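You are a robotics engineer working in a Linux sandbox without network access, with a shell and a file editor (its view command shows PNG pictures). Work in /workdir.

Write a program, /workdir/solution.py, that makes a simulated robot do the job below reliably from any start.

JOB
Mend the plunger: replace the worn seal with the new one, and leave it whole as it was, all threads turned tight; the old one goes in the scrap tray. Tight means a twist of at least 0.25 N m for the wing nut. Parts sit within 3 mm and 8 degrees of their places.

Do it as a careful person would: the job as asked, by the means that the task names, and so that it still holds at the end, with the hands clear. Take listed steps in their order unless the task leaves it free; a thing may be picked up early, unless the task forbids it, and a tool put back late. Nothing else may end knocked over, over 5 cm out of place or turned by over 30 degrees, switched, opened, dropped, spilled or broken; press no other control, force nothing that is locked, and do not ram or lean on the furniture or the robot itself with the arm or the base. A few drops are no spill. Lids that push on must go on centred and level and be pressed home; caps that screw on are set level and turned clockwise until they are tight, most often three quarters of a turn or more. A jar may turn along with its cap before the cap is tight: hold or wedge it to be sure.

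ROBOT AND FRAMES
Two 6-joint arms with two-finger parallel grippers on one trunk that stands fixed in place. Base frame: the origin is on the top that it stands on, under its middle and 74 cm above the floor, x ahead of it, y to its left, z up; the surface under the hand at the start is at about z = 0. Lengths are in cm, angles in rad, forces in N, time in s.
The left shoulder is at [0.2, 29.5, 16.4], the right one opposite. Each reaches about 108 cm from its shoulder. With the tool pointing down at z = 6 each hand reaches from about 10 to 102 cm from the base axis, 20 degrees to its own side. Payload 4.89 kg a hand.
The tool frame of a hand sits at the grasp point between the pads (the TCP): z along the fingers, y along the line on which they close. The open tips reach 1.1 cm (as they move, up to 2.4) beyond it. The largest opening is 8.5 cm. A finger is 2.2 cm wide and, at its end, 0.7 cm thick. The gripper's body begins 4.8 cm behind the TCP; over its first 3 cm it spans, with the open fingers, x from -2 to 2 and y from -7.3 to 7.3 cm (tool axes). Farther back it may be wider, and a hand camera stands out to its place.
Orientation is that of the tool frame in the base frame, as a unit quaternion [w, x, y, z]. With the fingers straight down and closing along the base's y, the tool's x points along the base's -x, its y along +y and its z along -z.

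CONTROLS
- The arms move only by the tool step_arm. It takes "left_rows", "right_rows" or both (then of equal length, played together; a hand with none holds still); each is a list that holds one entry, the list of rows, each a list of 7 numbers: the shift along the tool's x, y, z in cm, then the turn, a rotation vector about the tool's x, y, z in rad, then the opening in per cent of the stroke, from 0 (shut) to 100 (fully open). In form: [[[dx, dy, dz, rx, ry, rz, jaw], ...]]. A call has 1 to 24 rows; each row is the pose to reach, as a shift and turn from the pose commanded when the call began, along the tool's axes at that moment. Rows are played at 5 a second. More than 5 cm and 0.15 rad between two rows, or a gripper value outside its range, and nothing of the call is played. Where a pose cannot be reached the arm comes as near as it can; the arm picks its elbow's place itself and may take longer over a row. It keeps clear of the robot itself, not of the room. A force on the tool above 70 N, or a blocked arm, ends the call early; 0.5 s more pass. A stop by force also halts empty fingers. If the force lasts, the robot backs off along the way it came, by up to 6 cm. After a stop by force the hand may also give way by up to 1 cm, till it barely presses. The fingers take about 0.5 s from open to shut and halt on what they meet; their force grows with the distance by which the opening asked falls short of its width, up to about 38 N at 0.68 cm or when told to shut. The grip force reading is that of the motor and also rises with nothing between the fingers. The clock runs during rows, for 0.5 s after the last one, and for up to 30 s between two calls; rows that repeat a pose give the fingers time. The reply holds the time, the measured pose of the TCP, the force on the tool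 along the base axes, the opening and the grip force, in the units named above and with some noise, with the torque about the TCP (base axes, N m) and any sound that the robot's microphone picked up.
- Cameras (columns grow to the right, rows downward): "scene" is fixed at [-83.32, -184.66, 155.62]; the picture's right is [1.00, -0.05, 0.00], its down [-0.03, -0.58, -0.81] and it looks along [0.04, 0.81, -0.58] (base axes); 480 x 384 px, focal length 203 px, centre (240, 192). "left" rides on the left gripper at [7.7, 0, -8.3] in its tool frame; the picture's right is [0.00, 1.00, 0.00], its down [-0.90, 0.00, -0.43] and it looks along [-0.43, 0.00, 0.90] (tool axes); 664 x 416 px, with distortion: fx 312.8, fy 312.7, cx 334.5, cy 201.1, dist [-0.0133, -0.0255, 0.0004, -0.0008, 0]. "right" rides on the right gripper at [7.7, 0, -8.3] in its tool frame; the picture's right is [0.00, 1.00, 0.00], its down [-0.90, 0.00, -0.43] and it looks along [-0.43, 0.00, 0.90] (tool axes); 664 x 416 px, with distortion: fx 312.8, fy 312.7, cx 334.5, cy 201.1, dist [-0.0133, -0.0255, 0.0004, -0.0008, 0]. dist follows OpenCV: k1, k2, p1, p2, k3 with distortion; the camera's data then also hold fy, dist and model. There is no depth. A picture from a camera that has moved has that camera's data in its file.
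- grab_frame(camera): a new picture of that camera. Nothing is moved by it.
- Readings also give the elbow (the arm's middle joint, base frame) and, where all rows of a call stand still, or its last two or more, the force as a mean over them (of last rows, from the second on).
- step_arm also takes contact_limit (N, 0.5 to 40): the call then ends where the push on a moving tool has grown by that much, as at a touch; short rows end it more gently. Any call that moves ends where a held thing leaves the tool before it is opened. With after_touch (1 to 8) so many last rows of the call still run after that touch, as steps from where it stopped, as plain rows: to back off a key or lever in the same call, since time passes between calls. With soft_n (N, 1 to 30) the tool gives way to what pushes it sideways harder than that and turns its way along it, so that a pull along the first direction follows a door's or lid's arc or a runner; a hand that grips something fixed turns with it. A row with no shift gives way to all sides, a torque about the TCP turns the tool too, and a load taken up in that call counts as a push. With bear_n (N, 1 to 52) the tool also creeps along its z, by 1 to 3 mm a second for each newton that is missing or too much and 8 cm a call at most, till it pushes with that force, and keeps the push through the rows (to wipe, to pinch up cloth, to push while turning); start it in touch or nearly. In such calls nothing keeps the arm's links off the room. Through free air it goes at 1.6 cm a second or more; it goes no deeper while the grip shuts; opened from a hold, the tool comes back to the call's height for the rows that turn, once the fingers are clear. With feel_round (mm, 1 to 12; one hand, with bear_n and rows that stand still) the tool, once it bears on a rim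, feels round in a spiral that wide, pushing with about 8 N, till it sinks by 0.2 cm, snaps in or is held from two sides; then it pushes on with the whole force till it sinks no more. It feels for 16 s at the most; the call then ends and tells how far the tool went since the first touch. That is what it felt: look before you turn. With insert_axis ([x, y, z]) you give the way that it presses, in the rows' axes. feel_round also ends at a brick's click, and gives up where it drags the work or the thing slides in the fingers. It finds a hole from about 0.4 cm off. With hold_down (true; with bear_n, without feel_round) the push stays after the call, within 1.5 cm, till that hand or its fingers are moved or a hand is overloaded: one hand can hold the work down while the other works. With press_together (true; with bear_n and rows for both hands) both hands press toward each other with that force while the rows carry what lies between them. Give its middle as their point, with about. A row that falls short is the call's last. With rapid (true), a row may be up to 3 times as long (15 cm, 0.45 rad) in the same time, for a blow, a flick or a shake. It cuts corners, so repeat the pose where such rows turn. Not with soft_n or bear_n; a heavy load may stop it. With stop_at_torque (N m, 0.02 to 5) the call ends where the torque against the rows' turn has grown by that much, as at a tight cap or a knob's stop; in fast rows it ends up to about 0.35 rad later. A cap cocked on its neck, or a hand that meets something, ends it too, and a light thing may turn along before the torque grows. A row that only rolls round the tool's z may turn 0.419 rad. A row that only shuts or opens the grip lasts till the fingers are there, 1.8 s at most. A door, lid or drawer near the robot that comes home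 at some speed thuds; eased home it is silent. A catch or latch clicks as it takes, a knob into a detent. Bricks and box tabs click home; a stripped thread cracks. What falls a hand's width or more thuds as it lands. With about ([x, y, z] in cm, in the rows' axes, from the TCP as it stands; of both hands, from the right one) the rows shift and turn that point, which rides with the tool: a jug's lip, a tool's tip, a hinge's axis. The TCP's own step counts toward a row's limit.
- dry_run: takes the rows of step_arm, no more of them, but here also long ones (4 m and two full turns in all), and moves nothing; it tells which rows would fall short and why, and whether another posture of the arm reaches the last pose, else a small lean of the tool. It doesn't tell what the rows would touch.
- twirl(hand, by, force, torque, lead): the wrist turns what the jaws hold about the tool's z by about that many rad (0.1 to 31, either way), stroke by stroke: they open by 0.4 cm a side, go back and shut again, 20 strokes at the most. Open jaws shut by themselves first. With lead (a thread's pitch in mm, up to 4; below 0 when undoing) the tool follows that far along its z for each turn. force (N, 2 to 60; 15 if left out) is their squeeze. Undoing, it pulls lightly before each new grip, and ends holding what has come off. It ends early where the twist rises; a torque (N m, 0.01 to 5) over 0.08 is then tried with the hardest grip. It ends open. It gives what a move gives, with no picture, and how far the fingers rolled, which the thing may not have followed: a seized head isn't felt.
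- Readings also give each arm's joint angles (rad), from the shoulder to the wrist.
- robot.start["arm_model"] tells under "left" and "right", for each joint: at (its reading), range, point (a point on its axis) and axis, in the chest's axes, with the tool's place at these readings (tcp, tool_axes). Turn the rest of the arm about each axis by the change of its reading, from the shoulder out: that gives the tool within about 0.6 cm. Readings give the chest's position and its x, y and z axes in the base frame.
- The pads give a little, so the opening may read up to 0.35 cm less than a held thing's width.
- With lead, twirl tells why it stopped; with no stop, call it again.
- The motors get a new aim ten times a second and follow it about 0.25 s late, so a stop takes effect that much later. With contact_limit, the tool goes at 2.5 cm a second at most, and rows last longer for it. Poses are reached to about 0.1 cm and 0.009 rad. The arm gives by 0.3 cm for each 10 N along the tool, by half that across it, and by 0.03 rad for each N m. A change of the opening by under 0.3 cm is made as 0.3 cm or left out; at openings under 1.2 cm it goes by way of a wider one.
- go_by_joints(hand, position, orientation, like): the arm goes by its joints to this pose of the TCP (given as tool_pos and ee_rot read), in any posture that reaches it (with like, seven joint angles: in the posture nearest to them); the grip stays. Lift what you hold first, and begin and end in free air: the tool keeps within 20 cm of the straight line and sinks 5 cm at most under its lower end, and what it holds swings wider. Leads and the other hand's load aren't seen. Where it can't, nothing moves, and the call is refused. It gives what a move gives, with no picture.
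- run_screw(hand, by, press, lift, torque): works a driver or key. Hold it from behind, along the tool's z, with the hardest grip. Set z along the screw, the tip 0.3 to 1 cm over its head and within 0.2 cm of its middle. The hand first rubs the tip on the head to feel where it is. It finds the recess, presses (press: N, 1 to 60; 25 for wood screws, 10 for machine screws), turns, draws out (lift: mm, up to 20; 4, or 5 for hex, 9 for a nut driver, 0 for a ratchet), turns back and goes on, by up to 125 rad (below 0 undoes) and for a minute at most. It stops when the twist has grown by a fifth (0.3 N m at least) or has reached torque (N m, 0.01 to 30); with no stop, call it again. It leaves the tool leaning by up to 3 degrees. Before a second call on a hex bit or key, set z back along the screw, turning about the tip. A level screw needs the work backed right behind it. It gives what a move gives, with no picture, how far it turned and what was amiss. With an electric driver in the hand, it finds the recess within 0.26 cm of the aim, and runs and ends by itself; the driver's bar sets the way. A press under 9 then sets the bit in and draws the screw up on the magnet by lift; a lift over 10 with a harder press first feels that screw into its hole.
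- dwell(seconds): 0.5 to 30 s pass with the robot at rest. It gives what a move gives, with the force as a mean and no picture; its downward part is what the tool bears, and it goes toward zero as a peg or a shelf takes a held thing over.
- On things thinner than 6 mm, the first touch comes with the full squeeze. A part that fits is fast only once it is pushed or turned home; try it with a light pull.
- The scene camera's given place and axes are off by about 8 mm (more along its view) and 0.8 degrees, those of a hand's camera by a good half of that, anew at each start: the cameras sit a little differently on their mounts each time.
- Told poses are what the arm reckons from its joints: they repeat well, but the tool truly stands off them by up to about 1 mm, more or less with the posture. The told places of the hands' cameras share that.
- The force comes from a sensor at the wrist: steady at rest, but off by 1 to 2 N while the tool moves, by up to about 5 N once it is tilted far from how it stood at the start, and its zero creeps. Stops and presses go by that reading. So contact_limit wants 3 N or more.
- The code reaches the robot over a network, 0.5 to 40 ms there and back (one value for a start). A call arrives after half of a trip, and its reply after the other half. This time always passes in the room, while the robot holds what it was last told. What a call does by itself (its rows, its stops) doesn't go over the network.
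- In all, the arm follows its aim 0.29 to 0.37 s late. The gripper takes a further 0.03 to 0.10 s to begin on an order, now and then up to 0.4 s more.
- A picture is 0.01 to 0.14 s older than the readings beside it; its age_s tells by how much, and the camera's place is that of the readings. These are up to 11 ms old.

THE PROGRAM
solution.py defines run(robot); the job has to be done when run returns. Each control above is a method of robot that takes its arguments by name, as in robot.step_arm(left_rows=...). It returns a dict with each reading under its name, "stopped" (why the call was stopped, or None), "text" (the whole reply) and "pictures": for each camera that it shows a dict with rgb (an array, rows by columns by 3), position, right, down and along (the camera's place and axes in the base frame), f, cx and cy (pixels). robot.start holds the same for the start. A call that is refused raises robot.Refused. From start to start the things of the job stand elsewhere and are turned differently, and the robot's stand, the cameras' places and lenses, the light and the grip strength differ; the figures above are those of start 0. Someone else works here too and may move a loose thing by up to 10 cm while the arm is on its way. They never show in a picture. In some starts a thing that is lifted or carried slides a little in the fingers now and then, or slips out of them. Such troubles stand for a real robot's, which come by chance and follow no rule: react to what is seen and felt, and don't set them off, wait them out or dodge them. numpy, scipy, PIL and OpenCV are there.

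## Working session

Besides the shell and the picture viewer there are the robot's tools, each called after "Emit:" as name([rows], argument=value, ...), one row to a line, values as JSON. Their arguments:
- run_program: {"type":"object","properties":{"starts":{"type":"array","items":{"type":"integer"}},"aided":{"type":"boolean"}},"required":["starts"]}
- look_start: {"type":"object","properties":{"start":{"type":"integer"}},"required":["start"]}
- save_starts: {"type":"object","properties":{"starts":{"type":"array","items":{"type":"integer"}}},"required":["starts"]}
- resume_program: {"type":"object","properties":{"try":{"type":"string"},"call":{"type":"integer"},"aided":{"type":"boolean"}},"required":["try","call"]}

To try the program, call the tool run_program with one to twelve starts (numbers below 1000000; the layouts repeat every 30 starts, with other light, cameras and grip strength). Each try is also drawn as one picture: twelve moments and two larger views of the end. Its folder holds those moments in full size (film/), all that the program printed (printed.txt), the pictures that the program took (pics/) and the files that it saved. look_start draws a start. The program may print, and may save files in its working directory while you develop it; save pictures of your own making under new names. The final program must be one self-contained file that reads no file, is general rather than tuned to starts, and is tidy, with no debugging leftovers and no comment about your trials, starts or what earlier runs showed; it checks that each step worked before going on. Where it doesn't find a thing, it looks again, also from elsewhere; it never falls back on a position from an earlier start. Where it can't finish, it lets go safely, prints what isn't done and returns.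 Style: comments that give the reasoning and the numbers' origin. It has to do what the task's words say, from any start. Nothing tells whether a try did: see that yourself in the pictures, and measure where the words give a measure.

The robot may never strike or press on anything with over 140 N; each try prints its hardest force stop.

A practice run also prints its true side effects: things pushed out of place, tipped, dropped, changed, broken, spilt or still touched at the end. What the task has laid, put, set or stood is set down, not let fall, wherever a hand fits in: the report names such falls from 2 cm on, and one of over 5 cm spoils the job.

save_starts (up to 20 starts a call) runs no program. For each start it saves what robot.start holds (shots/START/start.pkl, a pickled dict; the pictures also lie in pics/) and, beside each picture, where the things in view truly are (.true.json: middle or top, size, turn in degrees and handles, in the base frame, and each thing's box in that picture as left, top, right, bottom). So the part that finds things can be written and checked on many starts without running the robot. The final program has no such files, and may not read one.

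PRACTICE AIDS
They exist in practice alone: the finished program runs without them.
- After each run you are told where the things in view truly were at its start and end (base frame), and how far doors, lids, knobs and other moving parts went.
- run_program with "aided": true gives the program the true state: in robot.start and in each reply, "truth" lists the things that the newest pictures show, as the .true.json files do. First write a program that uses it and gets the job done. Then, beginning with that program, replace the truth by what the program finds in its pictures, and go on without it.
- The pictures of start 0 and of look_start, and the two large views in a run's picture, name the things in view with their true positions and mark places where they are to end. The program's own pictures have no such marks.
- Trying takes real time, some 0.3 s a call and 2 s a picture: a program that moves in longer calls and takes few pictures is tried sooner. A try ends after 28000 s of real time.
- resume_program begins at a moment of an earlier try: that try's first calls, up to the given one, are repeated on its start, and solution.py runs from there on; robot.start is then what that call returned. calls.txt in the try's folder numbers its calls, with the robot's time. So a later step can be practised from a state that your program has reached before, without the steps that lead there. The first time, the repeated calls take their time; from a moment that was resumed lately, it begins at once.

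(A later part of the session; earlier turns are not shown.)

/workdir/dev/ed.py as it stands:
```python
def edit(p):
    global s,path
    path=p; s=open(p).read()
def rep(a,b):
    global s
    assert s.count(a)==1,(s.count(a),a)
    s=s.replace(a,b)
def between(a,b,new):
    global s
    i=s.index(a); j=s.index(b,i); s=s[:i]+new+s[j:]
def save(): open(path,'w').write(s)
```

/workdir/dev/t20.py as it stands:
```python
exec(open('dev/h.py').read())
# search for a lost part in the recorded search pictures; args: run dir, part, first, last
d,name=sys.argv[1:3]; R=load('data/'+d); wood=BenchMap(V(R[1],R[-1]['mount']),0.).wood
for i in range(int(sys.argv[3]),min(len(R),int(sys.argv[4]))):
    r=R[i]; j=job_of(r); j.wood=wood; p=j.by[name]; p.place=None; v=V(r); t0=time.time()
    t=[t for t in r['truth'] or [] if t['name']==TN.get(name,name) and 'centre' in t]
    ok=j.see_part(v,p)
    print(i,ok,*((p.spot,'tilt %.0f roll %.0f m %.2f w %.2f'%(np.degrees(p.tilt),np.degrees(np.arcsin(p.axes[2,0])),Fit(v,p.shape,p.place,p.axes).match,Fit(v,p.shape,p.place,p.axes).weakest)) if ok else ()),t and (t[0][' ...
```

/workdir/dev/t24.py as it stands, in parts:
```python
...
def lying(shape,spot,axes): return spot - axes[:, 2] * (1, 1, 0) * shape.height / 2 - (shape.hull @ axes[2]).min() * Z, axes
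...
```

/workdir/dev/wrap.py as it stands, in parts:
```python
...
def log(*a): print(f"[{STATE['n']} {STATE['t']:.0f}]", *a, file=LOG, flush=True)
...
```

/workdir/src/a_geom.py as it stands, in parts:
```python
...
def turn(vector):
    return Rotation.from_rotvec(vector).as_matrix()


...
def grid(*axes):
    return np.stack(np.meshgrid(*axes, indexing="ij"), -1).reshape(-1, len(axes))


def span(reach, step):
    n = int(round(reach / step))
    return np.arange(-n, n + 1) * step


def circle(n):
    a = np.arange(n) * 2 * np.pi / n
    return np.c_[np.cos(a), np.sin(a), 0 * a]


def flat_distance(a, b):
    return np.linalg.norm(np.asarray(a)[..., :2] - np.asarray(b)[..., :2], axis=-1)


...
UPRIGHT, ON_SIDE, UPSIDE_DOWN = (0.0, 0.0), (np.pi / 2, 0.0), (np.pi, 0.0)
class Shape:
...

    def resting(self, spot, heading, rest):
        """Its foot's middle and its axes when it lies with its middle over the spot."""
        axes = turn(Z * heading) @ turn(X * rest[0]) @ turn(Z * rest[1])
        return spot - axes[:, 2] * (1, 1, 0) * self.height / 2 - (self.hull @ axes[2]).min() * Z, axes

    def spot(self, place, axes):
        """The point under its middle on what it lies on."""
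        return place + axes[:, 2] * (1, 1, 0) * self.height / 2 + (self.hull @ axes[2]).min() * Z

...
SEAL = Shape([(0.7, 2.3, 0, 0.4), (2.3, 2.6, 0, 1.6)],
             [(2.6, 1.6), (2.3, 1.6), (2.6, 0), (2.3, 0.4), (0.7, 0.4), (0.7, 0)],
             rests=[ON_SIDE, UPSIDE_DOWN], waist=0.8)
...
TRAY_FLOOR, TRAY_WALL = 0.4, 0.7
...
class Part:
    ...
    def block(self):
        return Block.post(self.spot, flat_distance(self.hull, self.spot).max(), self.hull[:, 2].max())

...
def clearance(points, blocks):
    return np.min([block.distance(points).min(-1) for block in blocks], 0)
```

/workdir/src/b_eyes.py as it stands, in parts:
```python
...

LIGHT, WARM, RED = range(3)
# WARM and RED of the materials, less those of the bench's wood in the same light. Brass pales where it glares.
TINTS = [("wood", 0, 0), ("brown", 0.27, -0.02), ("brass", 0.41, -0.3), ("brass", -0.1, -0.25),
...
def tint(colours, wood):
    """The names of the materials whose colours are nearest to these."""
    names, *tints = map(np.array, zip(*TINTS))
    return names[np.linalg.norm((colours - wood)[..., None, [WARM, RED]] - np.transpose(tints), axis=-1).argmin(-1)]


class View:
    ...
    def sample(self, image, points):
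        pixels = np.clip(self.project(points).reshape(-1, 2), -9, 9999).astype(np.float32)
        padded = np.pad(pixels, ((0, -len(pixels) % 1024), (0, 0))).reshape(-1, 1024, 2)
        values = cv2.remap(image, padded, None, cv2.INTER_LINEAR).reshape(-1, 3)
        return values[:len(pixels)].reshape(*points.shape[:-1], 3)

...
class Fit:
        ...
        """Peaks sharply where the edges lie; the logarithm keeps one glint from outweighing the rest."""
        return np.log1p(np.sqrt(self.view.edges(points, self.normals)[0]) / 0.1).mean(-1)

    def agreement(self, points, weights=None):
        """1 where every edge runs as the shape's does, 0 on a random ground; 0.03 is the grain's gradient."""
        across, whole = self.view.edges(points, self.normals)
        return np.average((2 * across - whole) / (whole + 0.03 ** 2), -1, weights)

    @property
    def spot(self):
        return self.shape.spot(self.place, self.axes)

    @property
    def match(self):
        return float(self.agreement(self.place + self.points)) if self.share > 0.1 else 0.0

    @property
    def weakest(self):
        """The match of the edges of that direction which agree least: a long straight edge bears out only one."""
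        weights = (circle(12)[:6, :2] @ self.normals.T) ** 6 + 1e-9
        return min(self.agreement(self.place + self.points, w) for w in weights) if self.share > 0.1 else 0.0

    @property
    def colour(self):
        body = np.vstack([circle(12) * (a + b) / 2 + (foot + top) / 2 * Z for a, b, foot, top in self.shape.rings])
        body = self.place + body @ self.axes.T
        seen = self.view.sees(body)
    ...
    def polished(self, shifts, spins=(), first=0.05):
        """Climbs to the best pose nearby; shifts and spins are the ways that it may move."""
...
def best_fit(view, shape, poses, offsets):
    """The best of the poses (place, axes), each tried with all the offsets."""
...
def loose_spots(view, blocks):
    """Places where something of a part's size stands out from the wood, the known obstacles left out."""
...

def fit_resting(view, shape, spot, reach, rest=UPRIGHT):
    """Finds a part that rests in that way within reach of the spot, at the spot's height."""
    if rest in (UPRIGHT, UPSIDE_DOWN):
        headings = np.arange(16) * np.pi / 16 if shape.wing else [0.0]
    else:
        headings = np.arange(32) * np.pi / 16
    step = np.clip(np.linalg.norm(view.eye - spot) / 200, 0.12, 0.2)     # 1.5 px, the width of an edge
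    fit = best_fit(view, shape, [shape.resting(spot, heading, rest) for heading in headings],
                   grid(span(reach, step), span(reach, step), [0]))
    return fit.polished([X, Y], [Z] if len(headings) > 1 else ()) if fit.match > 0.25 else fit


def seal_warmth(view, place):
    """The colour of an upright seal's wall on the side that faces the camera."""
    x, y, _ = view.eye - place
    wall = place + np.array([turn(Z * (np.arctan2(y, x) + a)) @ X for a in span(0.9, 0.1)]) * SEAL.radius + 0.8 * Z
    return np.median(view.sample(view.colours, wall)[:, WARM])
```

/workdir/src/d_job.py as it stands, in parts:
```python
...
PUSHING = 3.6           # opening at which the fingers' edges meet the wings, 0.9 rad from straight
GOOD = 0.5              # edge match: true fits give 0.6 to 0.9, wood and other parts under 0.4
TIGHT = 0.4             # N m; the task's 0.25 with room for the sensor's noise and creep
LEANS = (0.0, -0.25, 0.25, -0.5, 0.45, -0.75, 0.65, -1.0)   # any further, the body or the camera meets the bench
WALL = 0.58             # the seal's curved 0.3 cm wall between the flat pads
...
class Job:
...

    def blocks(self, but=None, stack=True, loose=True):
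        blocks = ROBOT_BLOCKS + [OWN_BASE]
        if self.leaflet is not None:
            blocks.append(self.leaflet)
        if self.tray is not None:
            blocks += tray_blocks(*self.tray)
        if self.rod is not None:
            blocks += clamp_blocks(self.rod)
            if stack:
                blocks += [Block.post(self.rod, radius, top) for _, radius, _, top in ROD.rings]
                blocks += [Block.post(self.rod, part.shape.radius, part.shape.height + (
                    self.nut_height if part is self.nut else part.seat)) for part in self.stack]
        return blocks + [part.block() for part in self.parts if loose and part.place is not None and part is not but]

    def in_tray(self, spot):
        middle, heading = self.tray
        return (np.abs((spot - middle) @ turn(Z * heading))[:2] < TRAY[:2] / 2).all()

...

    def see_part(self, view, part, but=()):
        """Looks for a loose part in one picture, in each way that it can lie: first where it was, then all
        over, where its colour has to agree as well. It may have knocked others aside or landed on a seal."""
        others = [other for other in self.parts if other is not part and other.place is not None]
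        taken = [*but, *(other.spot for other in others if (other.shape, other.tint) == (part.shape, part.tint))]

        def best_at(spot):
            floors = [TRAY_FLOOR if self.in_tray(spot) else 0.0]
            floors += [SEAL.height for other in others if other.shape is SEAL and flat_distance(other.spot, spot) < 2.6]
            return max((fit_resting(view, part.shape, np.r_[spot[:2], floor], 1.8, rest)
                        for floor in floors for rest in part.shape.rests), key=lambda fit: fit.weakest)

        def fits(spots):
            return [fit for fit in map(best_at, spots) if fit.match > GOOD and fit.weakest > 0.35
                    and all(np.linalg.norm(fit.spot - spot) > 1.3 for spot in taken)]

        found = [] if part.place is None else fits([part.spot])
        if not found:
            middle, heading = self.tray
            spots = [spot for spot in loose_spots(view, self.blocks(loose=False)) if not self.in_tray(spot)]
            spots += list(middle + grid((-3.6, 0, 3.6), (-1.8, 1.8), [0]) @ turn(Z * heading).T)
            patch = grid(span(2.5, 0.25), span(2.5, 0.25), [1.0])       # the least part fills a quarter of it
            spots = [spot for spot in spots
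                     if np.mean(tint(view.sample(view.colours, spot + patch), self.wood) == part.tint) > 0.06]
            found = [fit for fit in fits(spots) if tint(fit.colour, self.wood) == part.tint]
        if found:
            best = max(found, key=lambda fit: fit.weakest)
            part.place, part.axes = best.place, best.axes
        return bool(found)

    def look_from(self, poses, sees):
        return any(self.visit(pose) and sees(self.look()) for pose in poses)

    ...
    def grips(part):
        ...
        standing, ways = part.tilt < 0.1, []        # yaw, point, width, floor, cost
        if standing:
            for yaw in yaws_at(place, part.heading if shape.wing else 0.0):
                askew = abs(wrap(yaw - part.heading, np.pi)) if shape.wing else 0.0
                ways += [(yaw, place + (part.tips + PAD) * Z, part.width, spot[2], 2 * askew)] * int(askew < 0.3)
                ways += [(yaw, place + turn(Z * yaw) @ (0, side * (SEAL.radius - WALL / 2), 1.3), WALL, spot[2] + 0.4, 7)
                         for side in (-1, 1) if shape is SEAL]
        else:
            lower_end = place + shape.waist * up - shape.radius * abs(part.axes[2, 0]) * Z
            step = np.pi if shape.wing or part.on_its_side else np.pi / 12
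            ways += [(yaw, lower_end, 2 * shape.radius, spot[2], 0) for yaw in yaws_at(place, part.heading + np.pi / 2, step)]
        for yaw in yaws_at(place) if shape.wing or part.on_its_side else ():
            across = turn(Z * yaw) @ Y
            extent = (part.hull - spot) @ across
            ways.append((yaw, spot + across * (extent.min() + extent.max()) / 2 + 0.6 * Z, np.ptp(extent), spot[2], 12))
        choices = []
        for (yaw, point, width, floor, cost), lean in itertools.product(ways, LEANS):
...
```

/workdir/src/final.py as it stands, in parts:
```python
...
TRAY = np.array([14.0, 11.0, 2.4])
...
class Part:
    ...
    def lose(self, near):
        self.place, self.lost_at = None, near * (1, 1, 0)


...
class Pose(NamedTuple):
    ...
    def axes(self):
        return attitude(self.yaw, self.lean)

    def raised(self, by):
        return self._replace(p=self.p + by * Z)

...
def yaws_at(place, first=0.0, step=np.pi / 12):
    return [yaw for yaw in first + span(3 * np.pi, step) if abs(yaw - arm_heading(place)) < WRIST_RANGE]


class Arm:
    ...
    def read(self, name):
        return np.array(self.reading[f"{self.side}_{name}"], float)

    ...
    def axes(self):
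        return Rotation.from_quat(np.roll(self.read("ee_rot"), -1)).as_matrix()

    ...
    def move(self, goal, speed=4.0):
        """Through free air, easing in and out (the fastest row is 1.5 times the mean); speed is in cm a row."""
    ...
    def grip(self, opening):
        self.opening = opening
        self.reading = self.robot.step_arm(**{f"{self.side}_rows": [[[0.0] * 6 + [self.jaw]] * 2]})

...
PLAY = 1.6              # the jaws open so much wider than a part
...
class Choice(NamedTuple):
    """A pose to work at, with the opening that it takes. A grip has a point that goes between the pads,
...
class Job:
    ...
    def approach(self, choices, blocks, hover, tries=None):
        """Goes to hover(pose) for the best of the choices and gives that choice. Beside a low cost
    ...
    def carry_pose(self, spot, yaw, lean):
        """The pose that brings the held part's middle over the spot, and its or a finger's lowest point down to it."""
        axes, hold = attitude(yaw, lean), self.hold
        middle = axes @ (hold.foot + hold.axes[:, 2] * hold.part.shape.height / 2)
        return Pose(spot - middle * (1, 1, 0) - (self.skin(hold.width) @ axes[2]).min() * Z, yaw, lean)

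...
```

View /workdir/m.png

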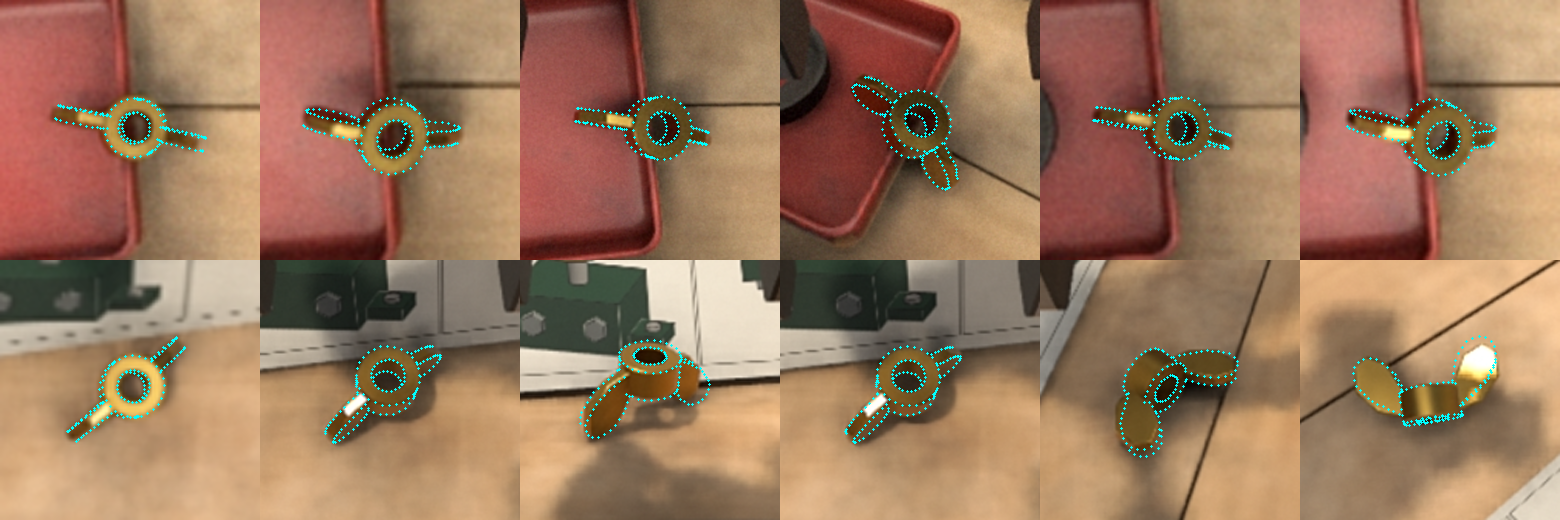

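```bash
cd /workdir && cat dev/ed.py; cat dev/t4.py; cat dev/build.sh; mkdir -p old && cp -r src old/src_035
```

```text
def edit(p):
    global s,path
    path=p; s=open(p).read()
def rep(a,b):
    global s
    assert s.count(a)==1,(s.count(a),a)
    s=s.replace(a,b)
def between(a,b,new):
    global s
    i=s.index(a); j=s.index(b,i); s=s[:i]+new+s[j:]
def save(): open(path,'w').write(s)
exec(open('dev/h.py').read())
for s in map(int,sys.argv[1:] or range(30)):
    R=load(f'data/c{s}'); T=truths(R); j=Job(Fake())
    t0=time.time()
    X0=np.array([*T['follower']['centre'][:2],0]); m=np.zeros(6); W=j.plunger_shape()
    j.leaflet_views=[V(R[0],m),V(R[1],m)]; j.place_leaflet(); f=find_plunger(V(R[1],m),W,j.blocks()); q0=f.match
    S=[]; rod=f.place
    for k,r in enumerate(R[2:7]):
        v=V(r,m); f=fit_plunger(v,W,rod,2.0 if k<1 else 1.2 if k<3 else .6)
        S.append((v,(f.place+11*Z-v.eye)@v.axes)); m,rod,bad=solve_mount(S)
    j.rod=rod; j.leaflet_views=[V(R[0],m),V(R[1],m)]; j.place_leaflet(); v=j.leaflet_views[1]; j.see_tray(v)
    j.worn=j.stack[0]; j.worn.tint='grey'; j.wood=BenchMap(v,0.).wood; t1=time.time()
    N=np.array(T['new seal']['centre'])*(1,1,0); out=[]
    for r in (R[1],R[7]):
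        v=V(r,m); j.new.place=None; ok=j.see_part(v,j.new)
        if ok:
            f=Fit(v,SEAL,j.new.place,j.new.axes)
            out.append('%s t%.1f m%.2f %s'%((j.new.spot-N)[:2],j.new.tilt,f.match,(f.colour-j.wood)[1:]))
        else: out.append('NONE')
    neg=[]
    for p in (j.stack[0],j.stack[1],j.stack[3],j.stack[4]):
        for r in (R[0],R[1],R[2]):
            v=V(r,m)
            if j.see_part(v,p): neg.append((p.name,p.spot.round(),round(p.tilt,1),round(Fit(v,p.shape,p.place,p.axes).match,2))); p.place=None
    print(s,j.wood[1:],' | '.join(out),neg,'%.0fs'%(time.time()-t1),flush=True)
cd /workdir; cat src/a_geom.py src/b_eyes.py src/c_arm.py src/d_job.py > src/final.py; cat src/final.py dev/wrap.py > solution.py; python -c "import ast;ast.parse(open('solution.py').read())"
```

```bash
cd /workdir && cat > /tmp/e.py <<'EOF'
exec(open('dev/ed.py').read())
edit('src/a_geom.py')
between('    def resting(self, spot, heading, rest):','    def spot(self, place, axes):','''    def lying(self, spot, axes):
        """Its foot's middle and its axes when it has its middle over the spot and its lowest point at that height."""
        return spot - axes[:, 2] * (1, 1, 0) * self.height / 2 - (self.hull @ axes[2]).min() * Z, axes

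    def resting(self, spot, heading, rest):
        return self.lying(spot, turn(Z * heading) @ turn(X * rest[0]) @ turn(Z * rest[1]))

''')
between('    @property\n    def heading(self):','    @property\n    def on_its_side','''    @property
    def across(self):
        """The line about which it is tilted, or that of the wings, which lie along it unless it leans on something."""
        line = np.cross(Z, self.axes[:, 2]) if self.on_its_side else self.axes[:, 0]
        return self.axes[:, 0] * np.copysign(1, self.axes[:, 0] @ line) if self.shape.wing else line

    @property
    def heading(self):
        return np.arctan2(self.across[1], self.across[0])

''')
save()
edit('src/b_eyes.py')
rep('''LIGHT, WARM, RED = range(3)
''','''GOOD = 0.5          # edge match: true fits give 0.6 to 0.9, wood and other parts under 0.4
LIGHT, WARM, RED = range(3)
''')
rep('''    @property
    def colour(self):''','''    @property
    def sure(self):
        return self.match > GOOD and self.weakest > 0.35

    @property
    def colour(self):''')
between('def fit_resting(view','def seal_warmth','''def search_grid(view, spot, reach):
    step = np.clip(np.linalg.norm(view.eye - spot) / 200, 0.12, 0.2)     # 1.5 px, the width of an edge
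    return grid(span(reach, step), span(reach, step), [0])


def fit_resting(view, shape, spot, reach, rest=UPRIGHT):
    """Finds a part that rests in that way within reach of the spot, at the spot's height."""
    if rest in (UPRIGHT, UPSIDE_DOWN):
        headings = np.arange(16) * np.pi / 16 if shape.wing else [0.0]
    else:
        headings = np.arange(32) * np.pi / 16
    fit = best_fit(view, shape, [shape.resting(spot, heading, rest) for heading in headings],
                   search_grid(view, spot, reach))
    return fit.polished([X, Y], [Z] if len(headings) > 1 else ()) if fit.match > 0.25 else fit


def fit_leaning(view, shape, spot, axes):
    """Finds a part that leans on something, up to 0.6 rad from these axes."""
    leans = np.vstack([circle(max(1, 6 * ring)) * 0.2 * ring for ring in range(4)])
    poses = [shape.lying(spot, turn(lean) @ turn(Z * swing) @ axes)
             for lean in leans for swing in span(0.2 if shape.wing else 0.0, 0.2)]
    return best_fit(view, shape, poses, search_grid(view, spot, 1.2)).polished([X, Y], [X, Y, Z], first=0.1)


''')
save()
edit('src/d_job.py')
rep('''GOOD = 0.5              # edge match: true fits give 0.6 to 0.9, wood and other parts under 0.4
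''','')
between('    def see_part(self, view, part, but=()):','    def look_from(','''    def fit_at(self, view, part, spot):
        """Tries each way that the part can lie there: on the bench, in the tray, on a seal, or else leaning."""
        floors = [TRAY_FLOOR if self.in_tray(spot) else 0.0]
        floors += [SEAL.height for other in self.loose(but=part)
                   if other.shape is SEAL and flat_distance(other.spot, spot) < SEAL.radius]
        fit = max((fit_resting(view, part.shape, np.r_[spot[:2], floor], 1.8, rest)
                   for floor in floors for rest in part.shape.rests), key=lambda fit: fit.weakest)
        if fit.sure or clearance(np.r_[spot[:2], 1.0][None], self.blocks(but=part)) > part.shape.radius + 1.5:
            return fit
        guesses = [fit] if part.place is None else [fit, part]
        return max((fit_leaning(view, part.shape, guess.spot, guess.axes) for guess in guesses),
                   key=lambda fit: fit.weakest)

    def see_part(self, view, part, but=()):
        """Looks for a loose part in one picture: first where it was, then all over, where its colour has to
        agree as well. It may have knocked others aside, so only the places of its likes are ruled out."""
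        taken = [*but, *(other.spot for other in self.loose(but=part)
                         if (other.shape, other.tint) == (part.shape, part.tint))]

        def fits(spots):
            return [fit for fit in (self.fit_at(view, part, spot) for spot in spots)
                    if fit.sure and all(np.linalg.norm(fit.spot - spot) > 1.3 for spot in taken)]

        found = [] if part.place is None else fits([part.spot])
        if not found:
            middle, heading = self.tray
            spots = [spot for spot in loose_spots(view, self.blocks(loose=False)) if not self.in_tray(spot)]
            spots += list(middle + grid(span(7.2, 3.6), (-5.4, -1.8, 1.8, 5.4), [0]) @ turn(Z * heading).T)
            patch = grid(span(2.5, 0.25), span(2.5, 0.25), [1.0])       # the least part fills a quarter of it
            spots = [spot for spot in spots
                     if np.mean(tint(view.sample(view.colours, spot + patch), self.wood) == part.tint) > 0.06]
            found = [fit for fit in fits(spots) if tint(fit.colour, self.wood) == part.tint]
        if found:
            best = max(found, key=lambda fit: fit.weakest)
            part.place, part.axes = best.place, best.axes
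        return bool(found)

''')
rep('''        return blocks + [part.block() for part in self.parts if loose and part.place is not None and part is not but]
''','''        return blocks + [part.block() for part in self.loose(but) if loose]
''')
rep('''    def blocks(self, but=None''','''    def loose(self, but=None):
        return [part for part in self.parts if part.place is not None and part is not but]

    def blocks(self, but=None''')
rep('shape.radius * abs(part.axes[2, 0]) * Z','shape.radius * abs(part.across[2]) * Z')
save()
EOF
python3 /tmp/e.py && sh dev/build.sh && python3 dev/t20.py 035_start23 "wing nut" 24 38 && python3 dev/t20.py 035_start4 "wing nut" 22 33
```

```text
24 True [ 29.3  -14.29   0.02] tilt 158 roll 21 m 0.68 w 0.56 ([29.3, -14.2, 2.2], 157) 28s
25 True [ 29.23 -14.74   0.  ] tilt 180 roll 0 m 0.67 w 0.62 ([29.3, -14.2, 2.2], 157) 8s
26 True [ 28.96 -14.28   0.07] tilt 157 roll -7 m 0.55 w 0.50 ([29.3, -14.2, 2.2], 157) 6s
27 False ([29.3, -14.2, 2.2], 157) 7s
28 True [ 29.34 -14.33   0.12] tilt 161 roll 19 m 0.65 w 0.50 ([29.3, -14.2, 2.2], 157) 5s
29 True [ 29.36 -14.02   0.  ] tilt 0 roll 0 m 0.66 w 0.63 ([29.3, -14.2, 2.2], 157) 11s
30 True [ 29.8  -14.32  -0.13] tilt 156 roll 19 m 0.74 w 0.63 ([29.3, -14.2, 2.2], 157) 26s
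31 False ([29.3, -14.2, 2.2], 157) 10s
32 False ([29.3, -14.2, 2.2], 157) 18s
33 True [ 29.33 -14.28   0.  ] tilt 0 roll 0 m 0.64 w 0.59 ([29.3, -14.2, 2.2], 157) 8s
34 False ([29.3, -14.2, 2.2], 157) 18s
35 False ([29.3, -14.2, 2.2], 157) 6s
36 True [ 29.24 -14.77  -0.  ] tilt 180 roll 0 m 0.66 w 0.61 ([29.3, -14.2, 2.2], 157) 9s
37 True [ 28.97 -14.35   0.09] tilt 164 roll -1 m 0.58 w 0.49 ([29.3, -14.2, 2.2], 157) 5s
22 True [ 31.05 -15.36  -0.  ] tilt 180 roll 0 m 0.76 w 0.73 ([31.2, -15.3, 1.4], 172) 4s
23 True [ 31.07 -15.29   0.  ] tilt 180 roll 0 m 0.63 w 0.57 ([31.2, -15.3, 1.4], 172) 3s
24 False ([31.2, -15.3, 1.4], 172) 5s
25 True [ 31.06 -15.35   0.  ] tilt 180 roll 0 m 0.77 w 0.70 ([31.2, -15.3, 1.4], 172) 4s
26 True [ 31.06 -15.29  -0.  ] tilt 180 roll 0 m 0.65 w 0.60 ([31.2, -15.3, 1.4], 172) 4s
27 True [ 31.06 -15.29  -0.  ] tilt 180 roll 0 m 0.64 w 0.59 ([31.2, -15.3, 1.4], 172) 3s
28 True [26.95 -7.29  0.  ] tilt 90 roll 16 m 0.67 w 0.57 ([27.0, -7.4, 1.2], 90) 4s
29 False ([27.0, -7.4, 1.2], 90) 8s
30 True [26.93 -7.49 -0.  ] tilt 90 roll 16 m 0.63 w 0.58 ([27.0, -7.4, 1.2], 90) 5s
31 True [26.94 -7.34 -0.  ] tilt 90 roll 16 m 0.67 w 0.52 ([27.0, -7.4, 1.2], 90) 8s
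32 True [26.93 -7.35 -0.  ] tilt 90 roll 16 m 0.66 w 0.53 ([27.0, -7.4, 1.2], 90) 8s
```

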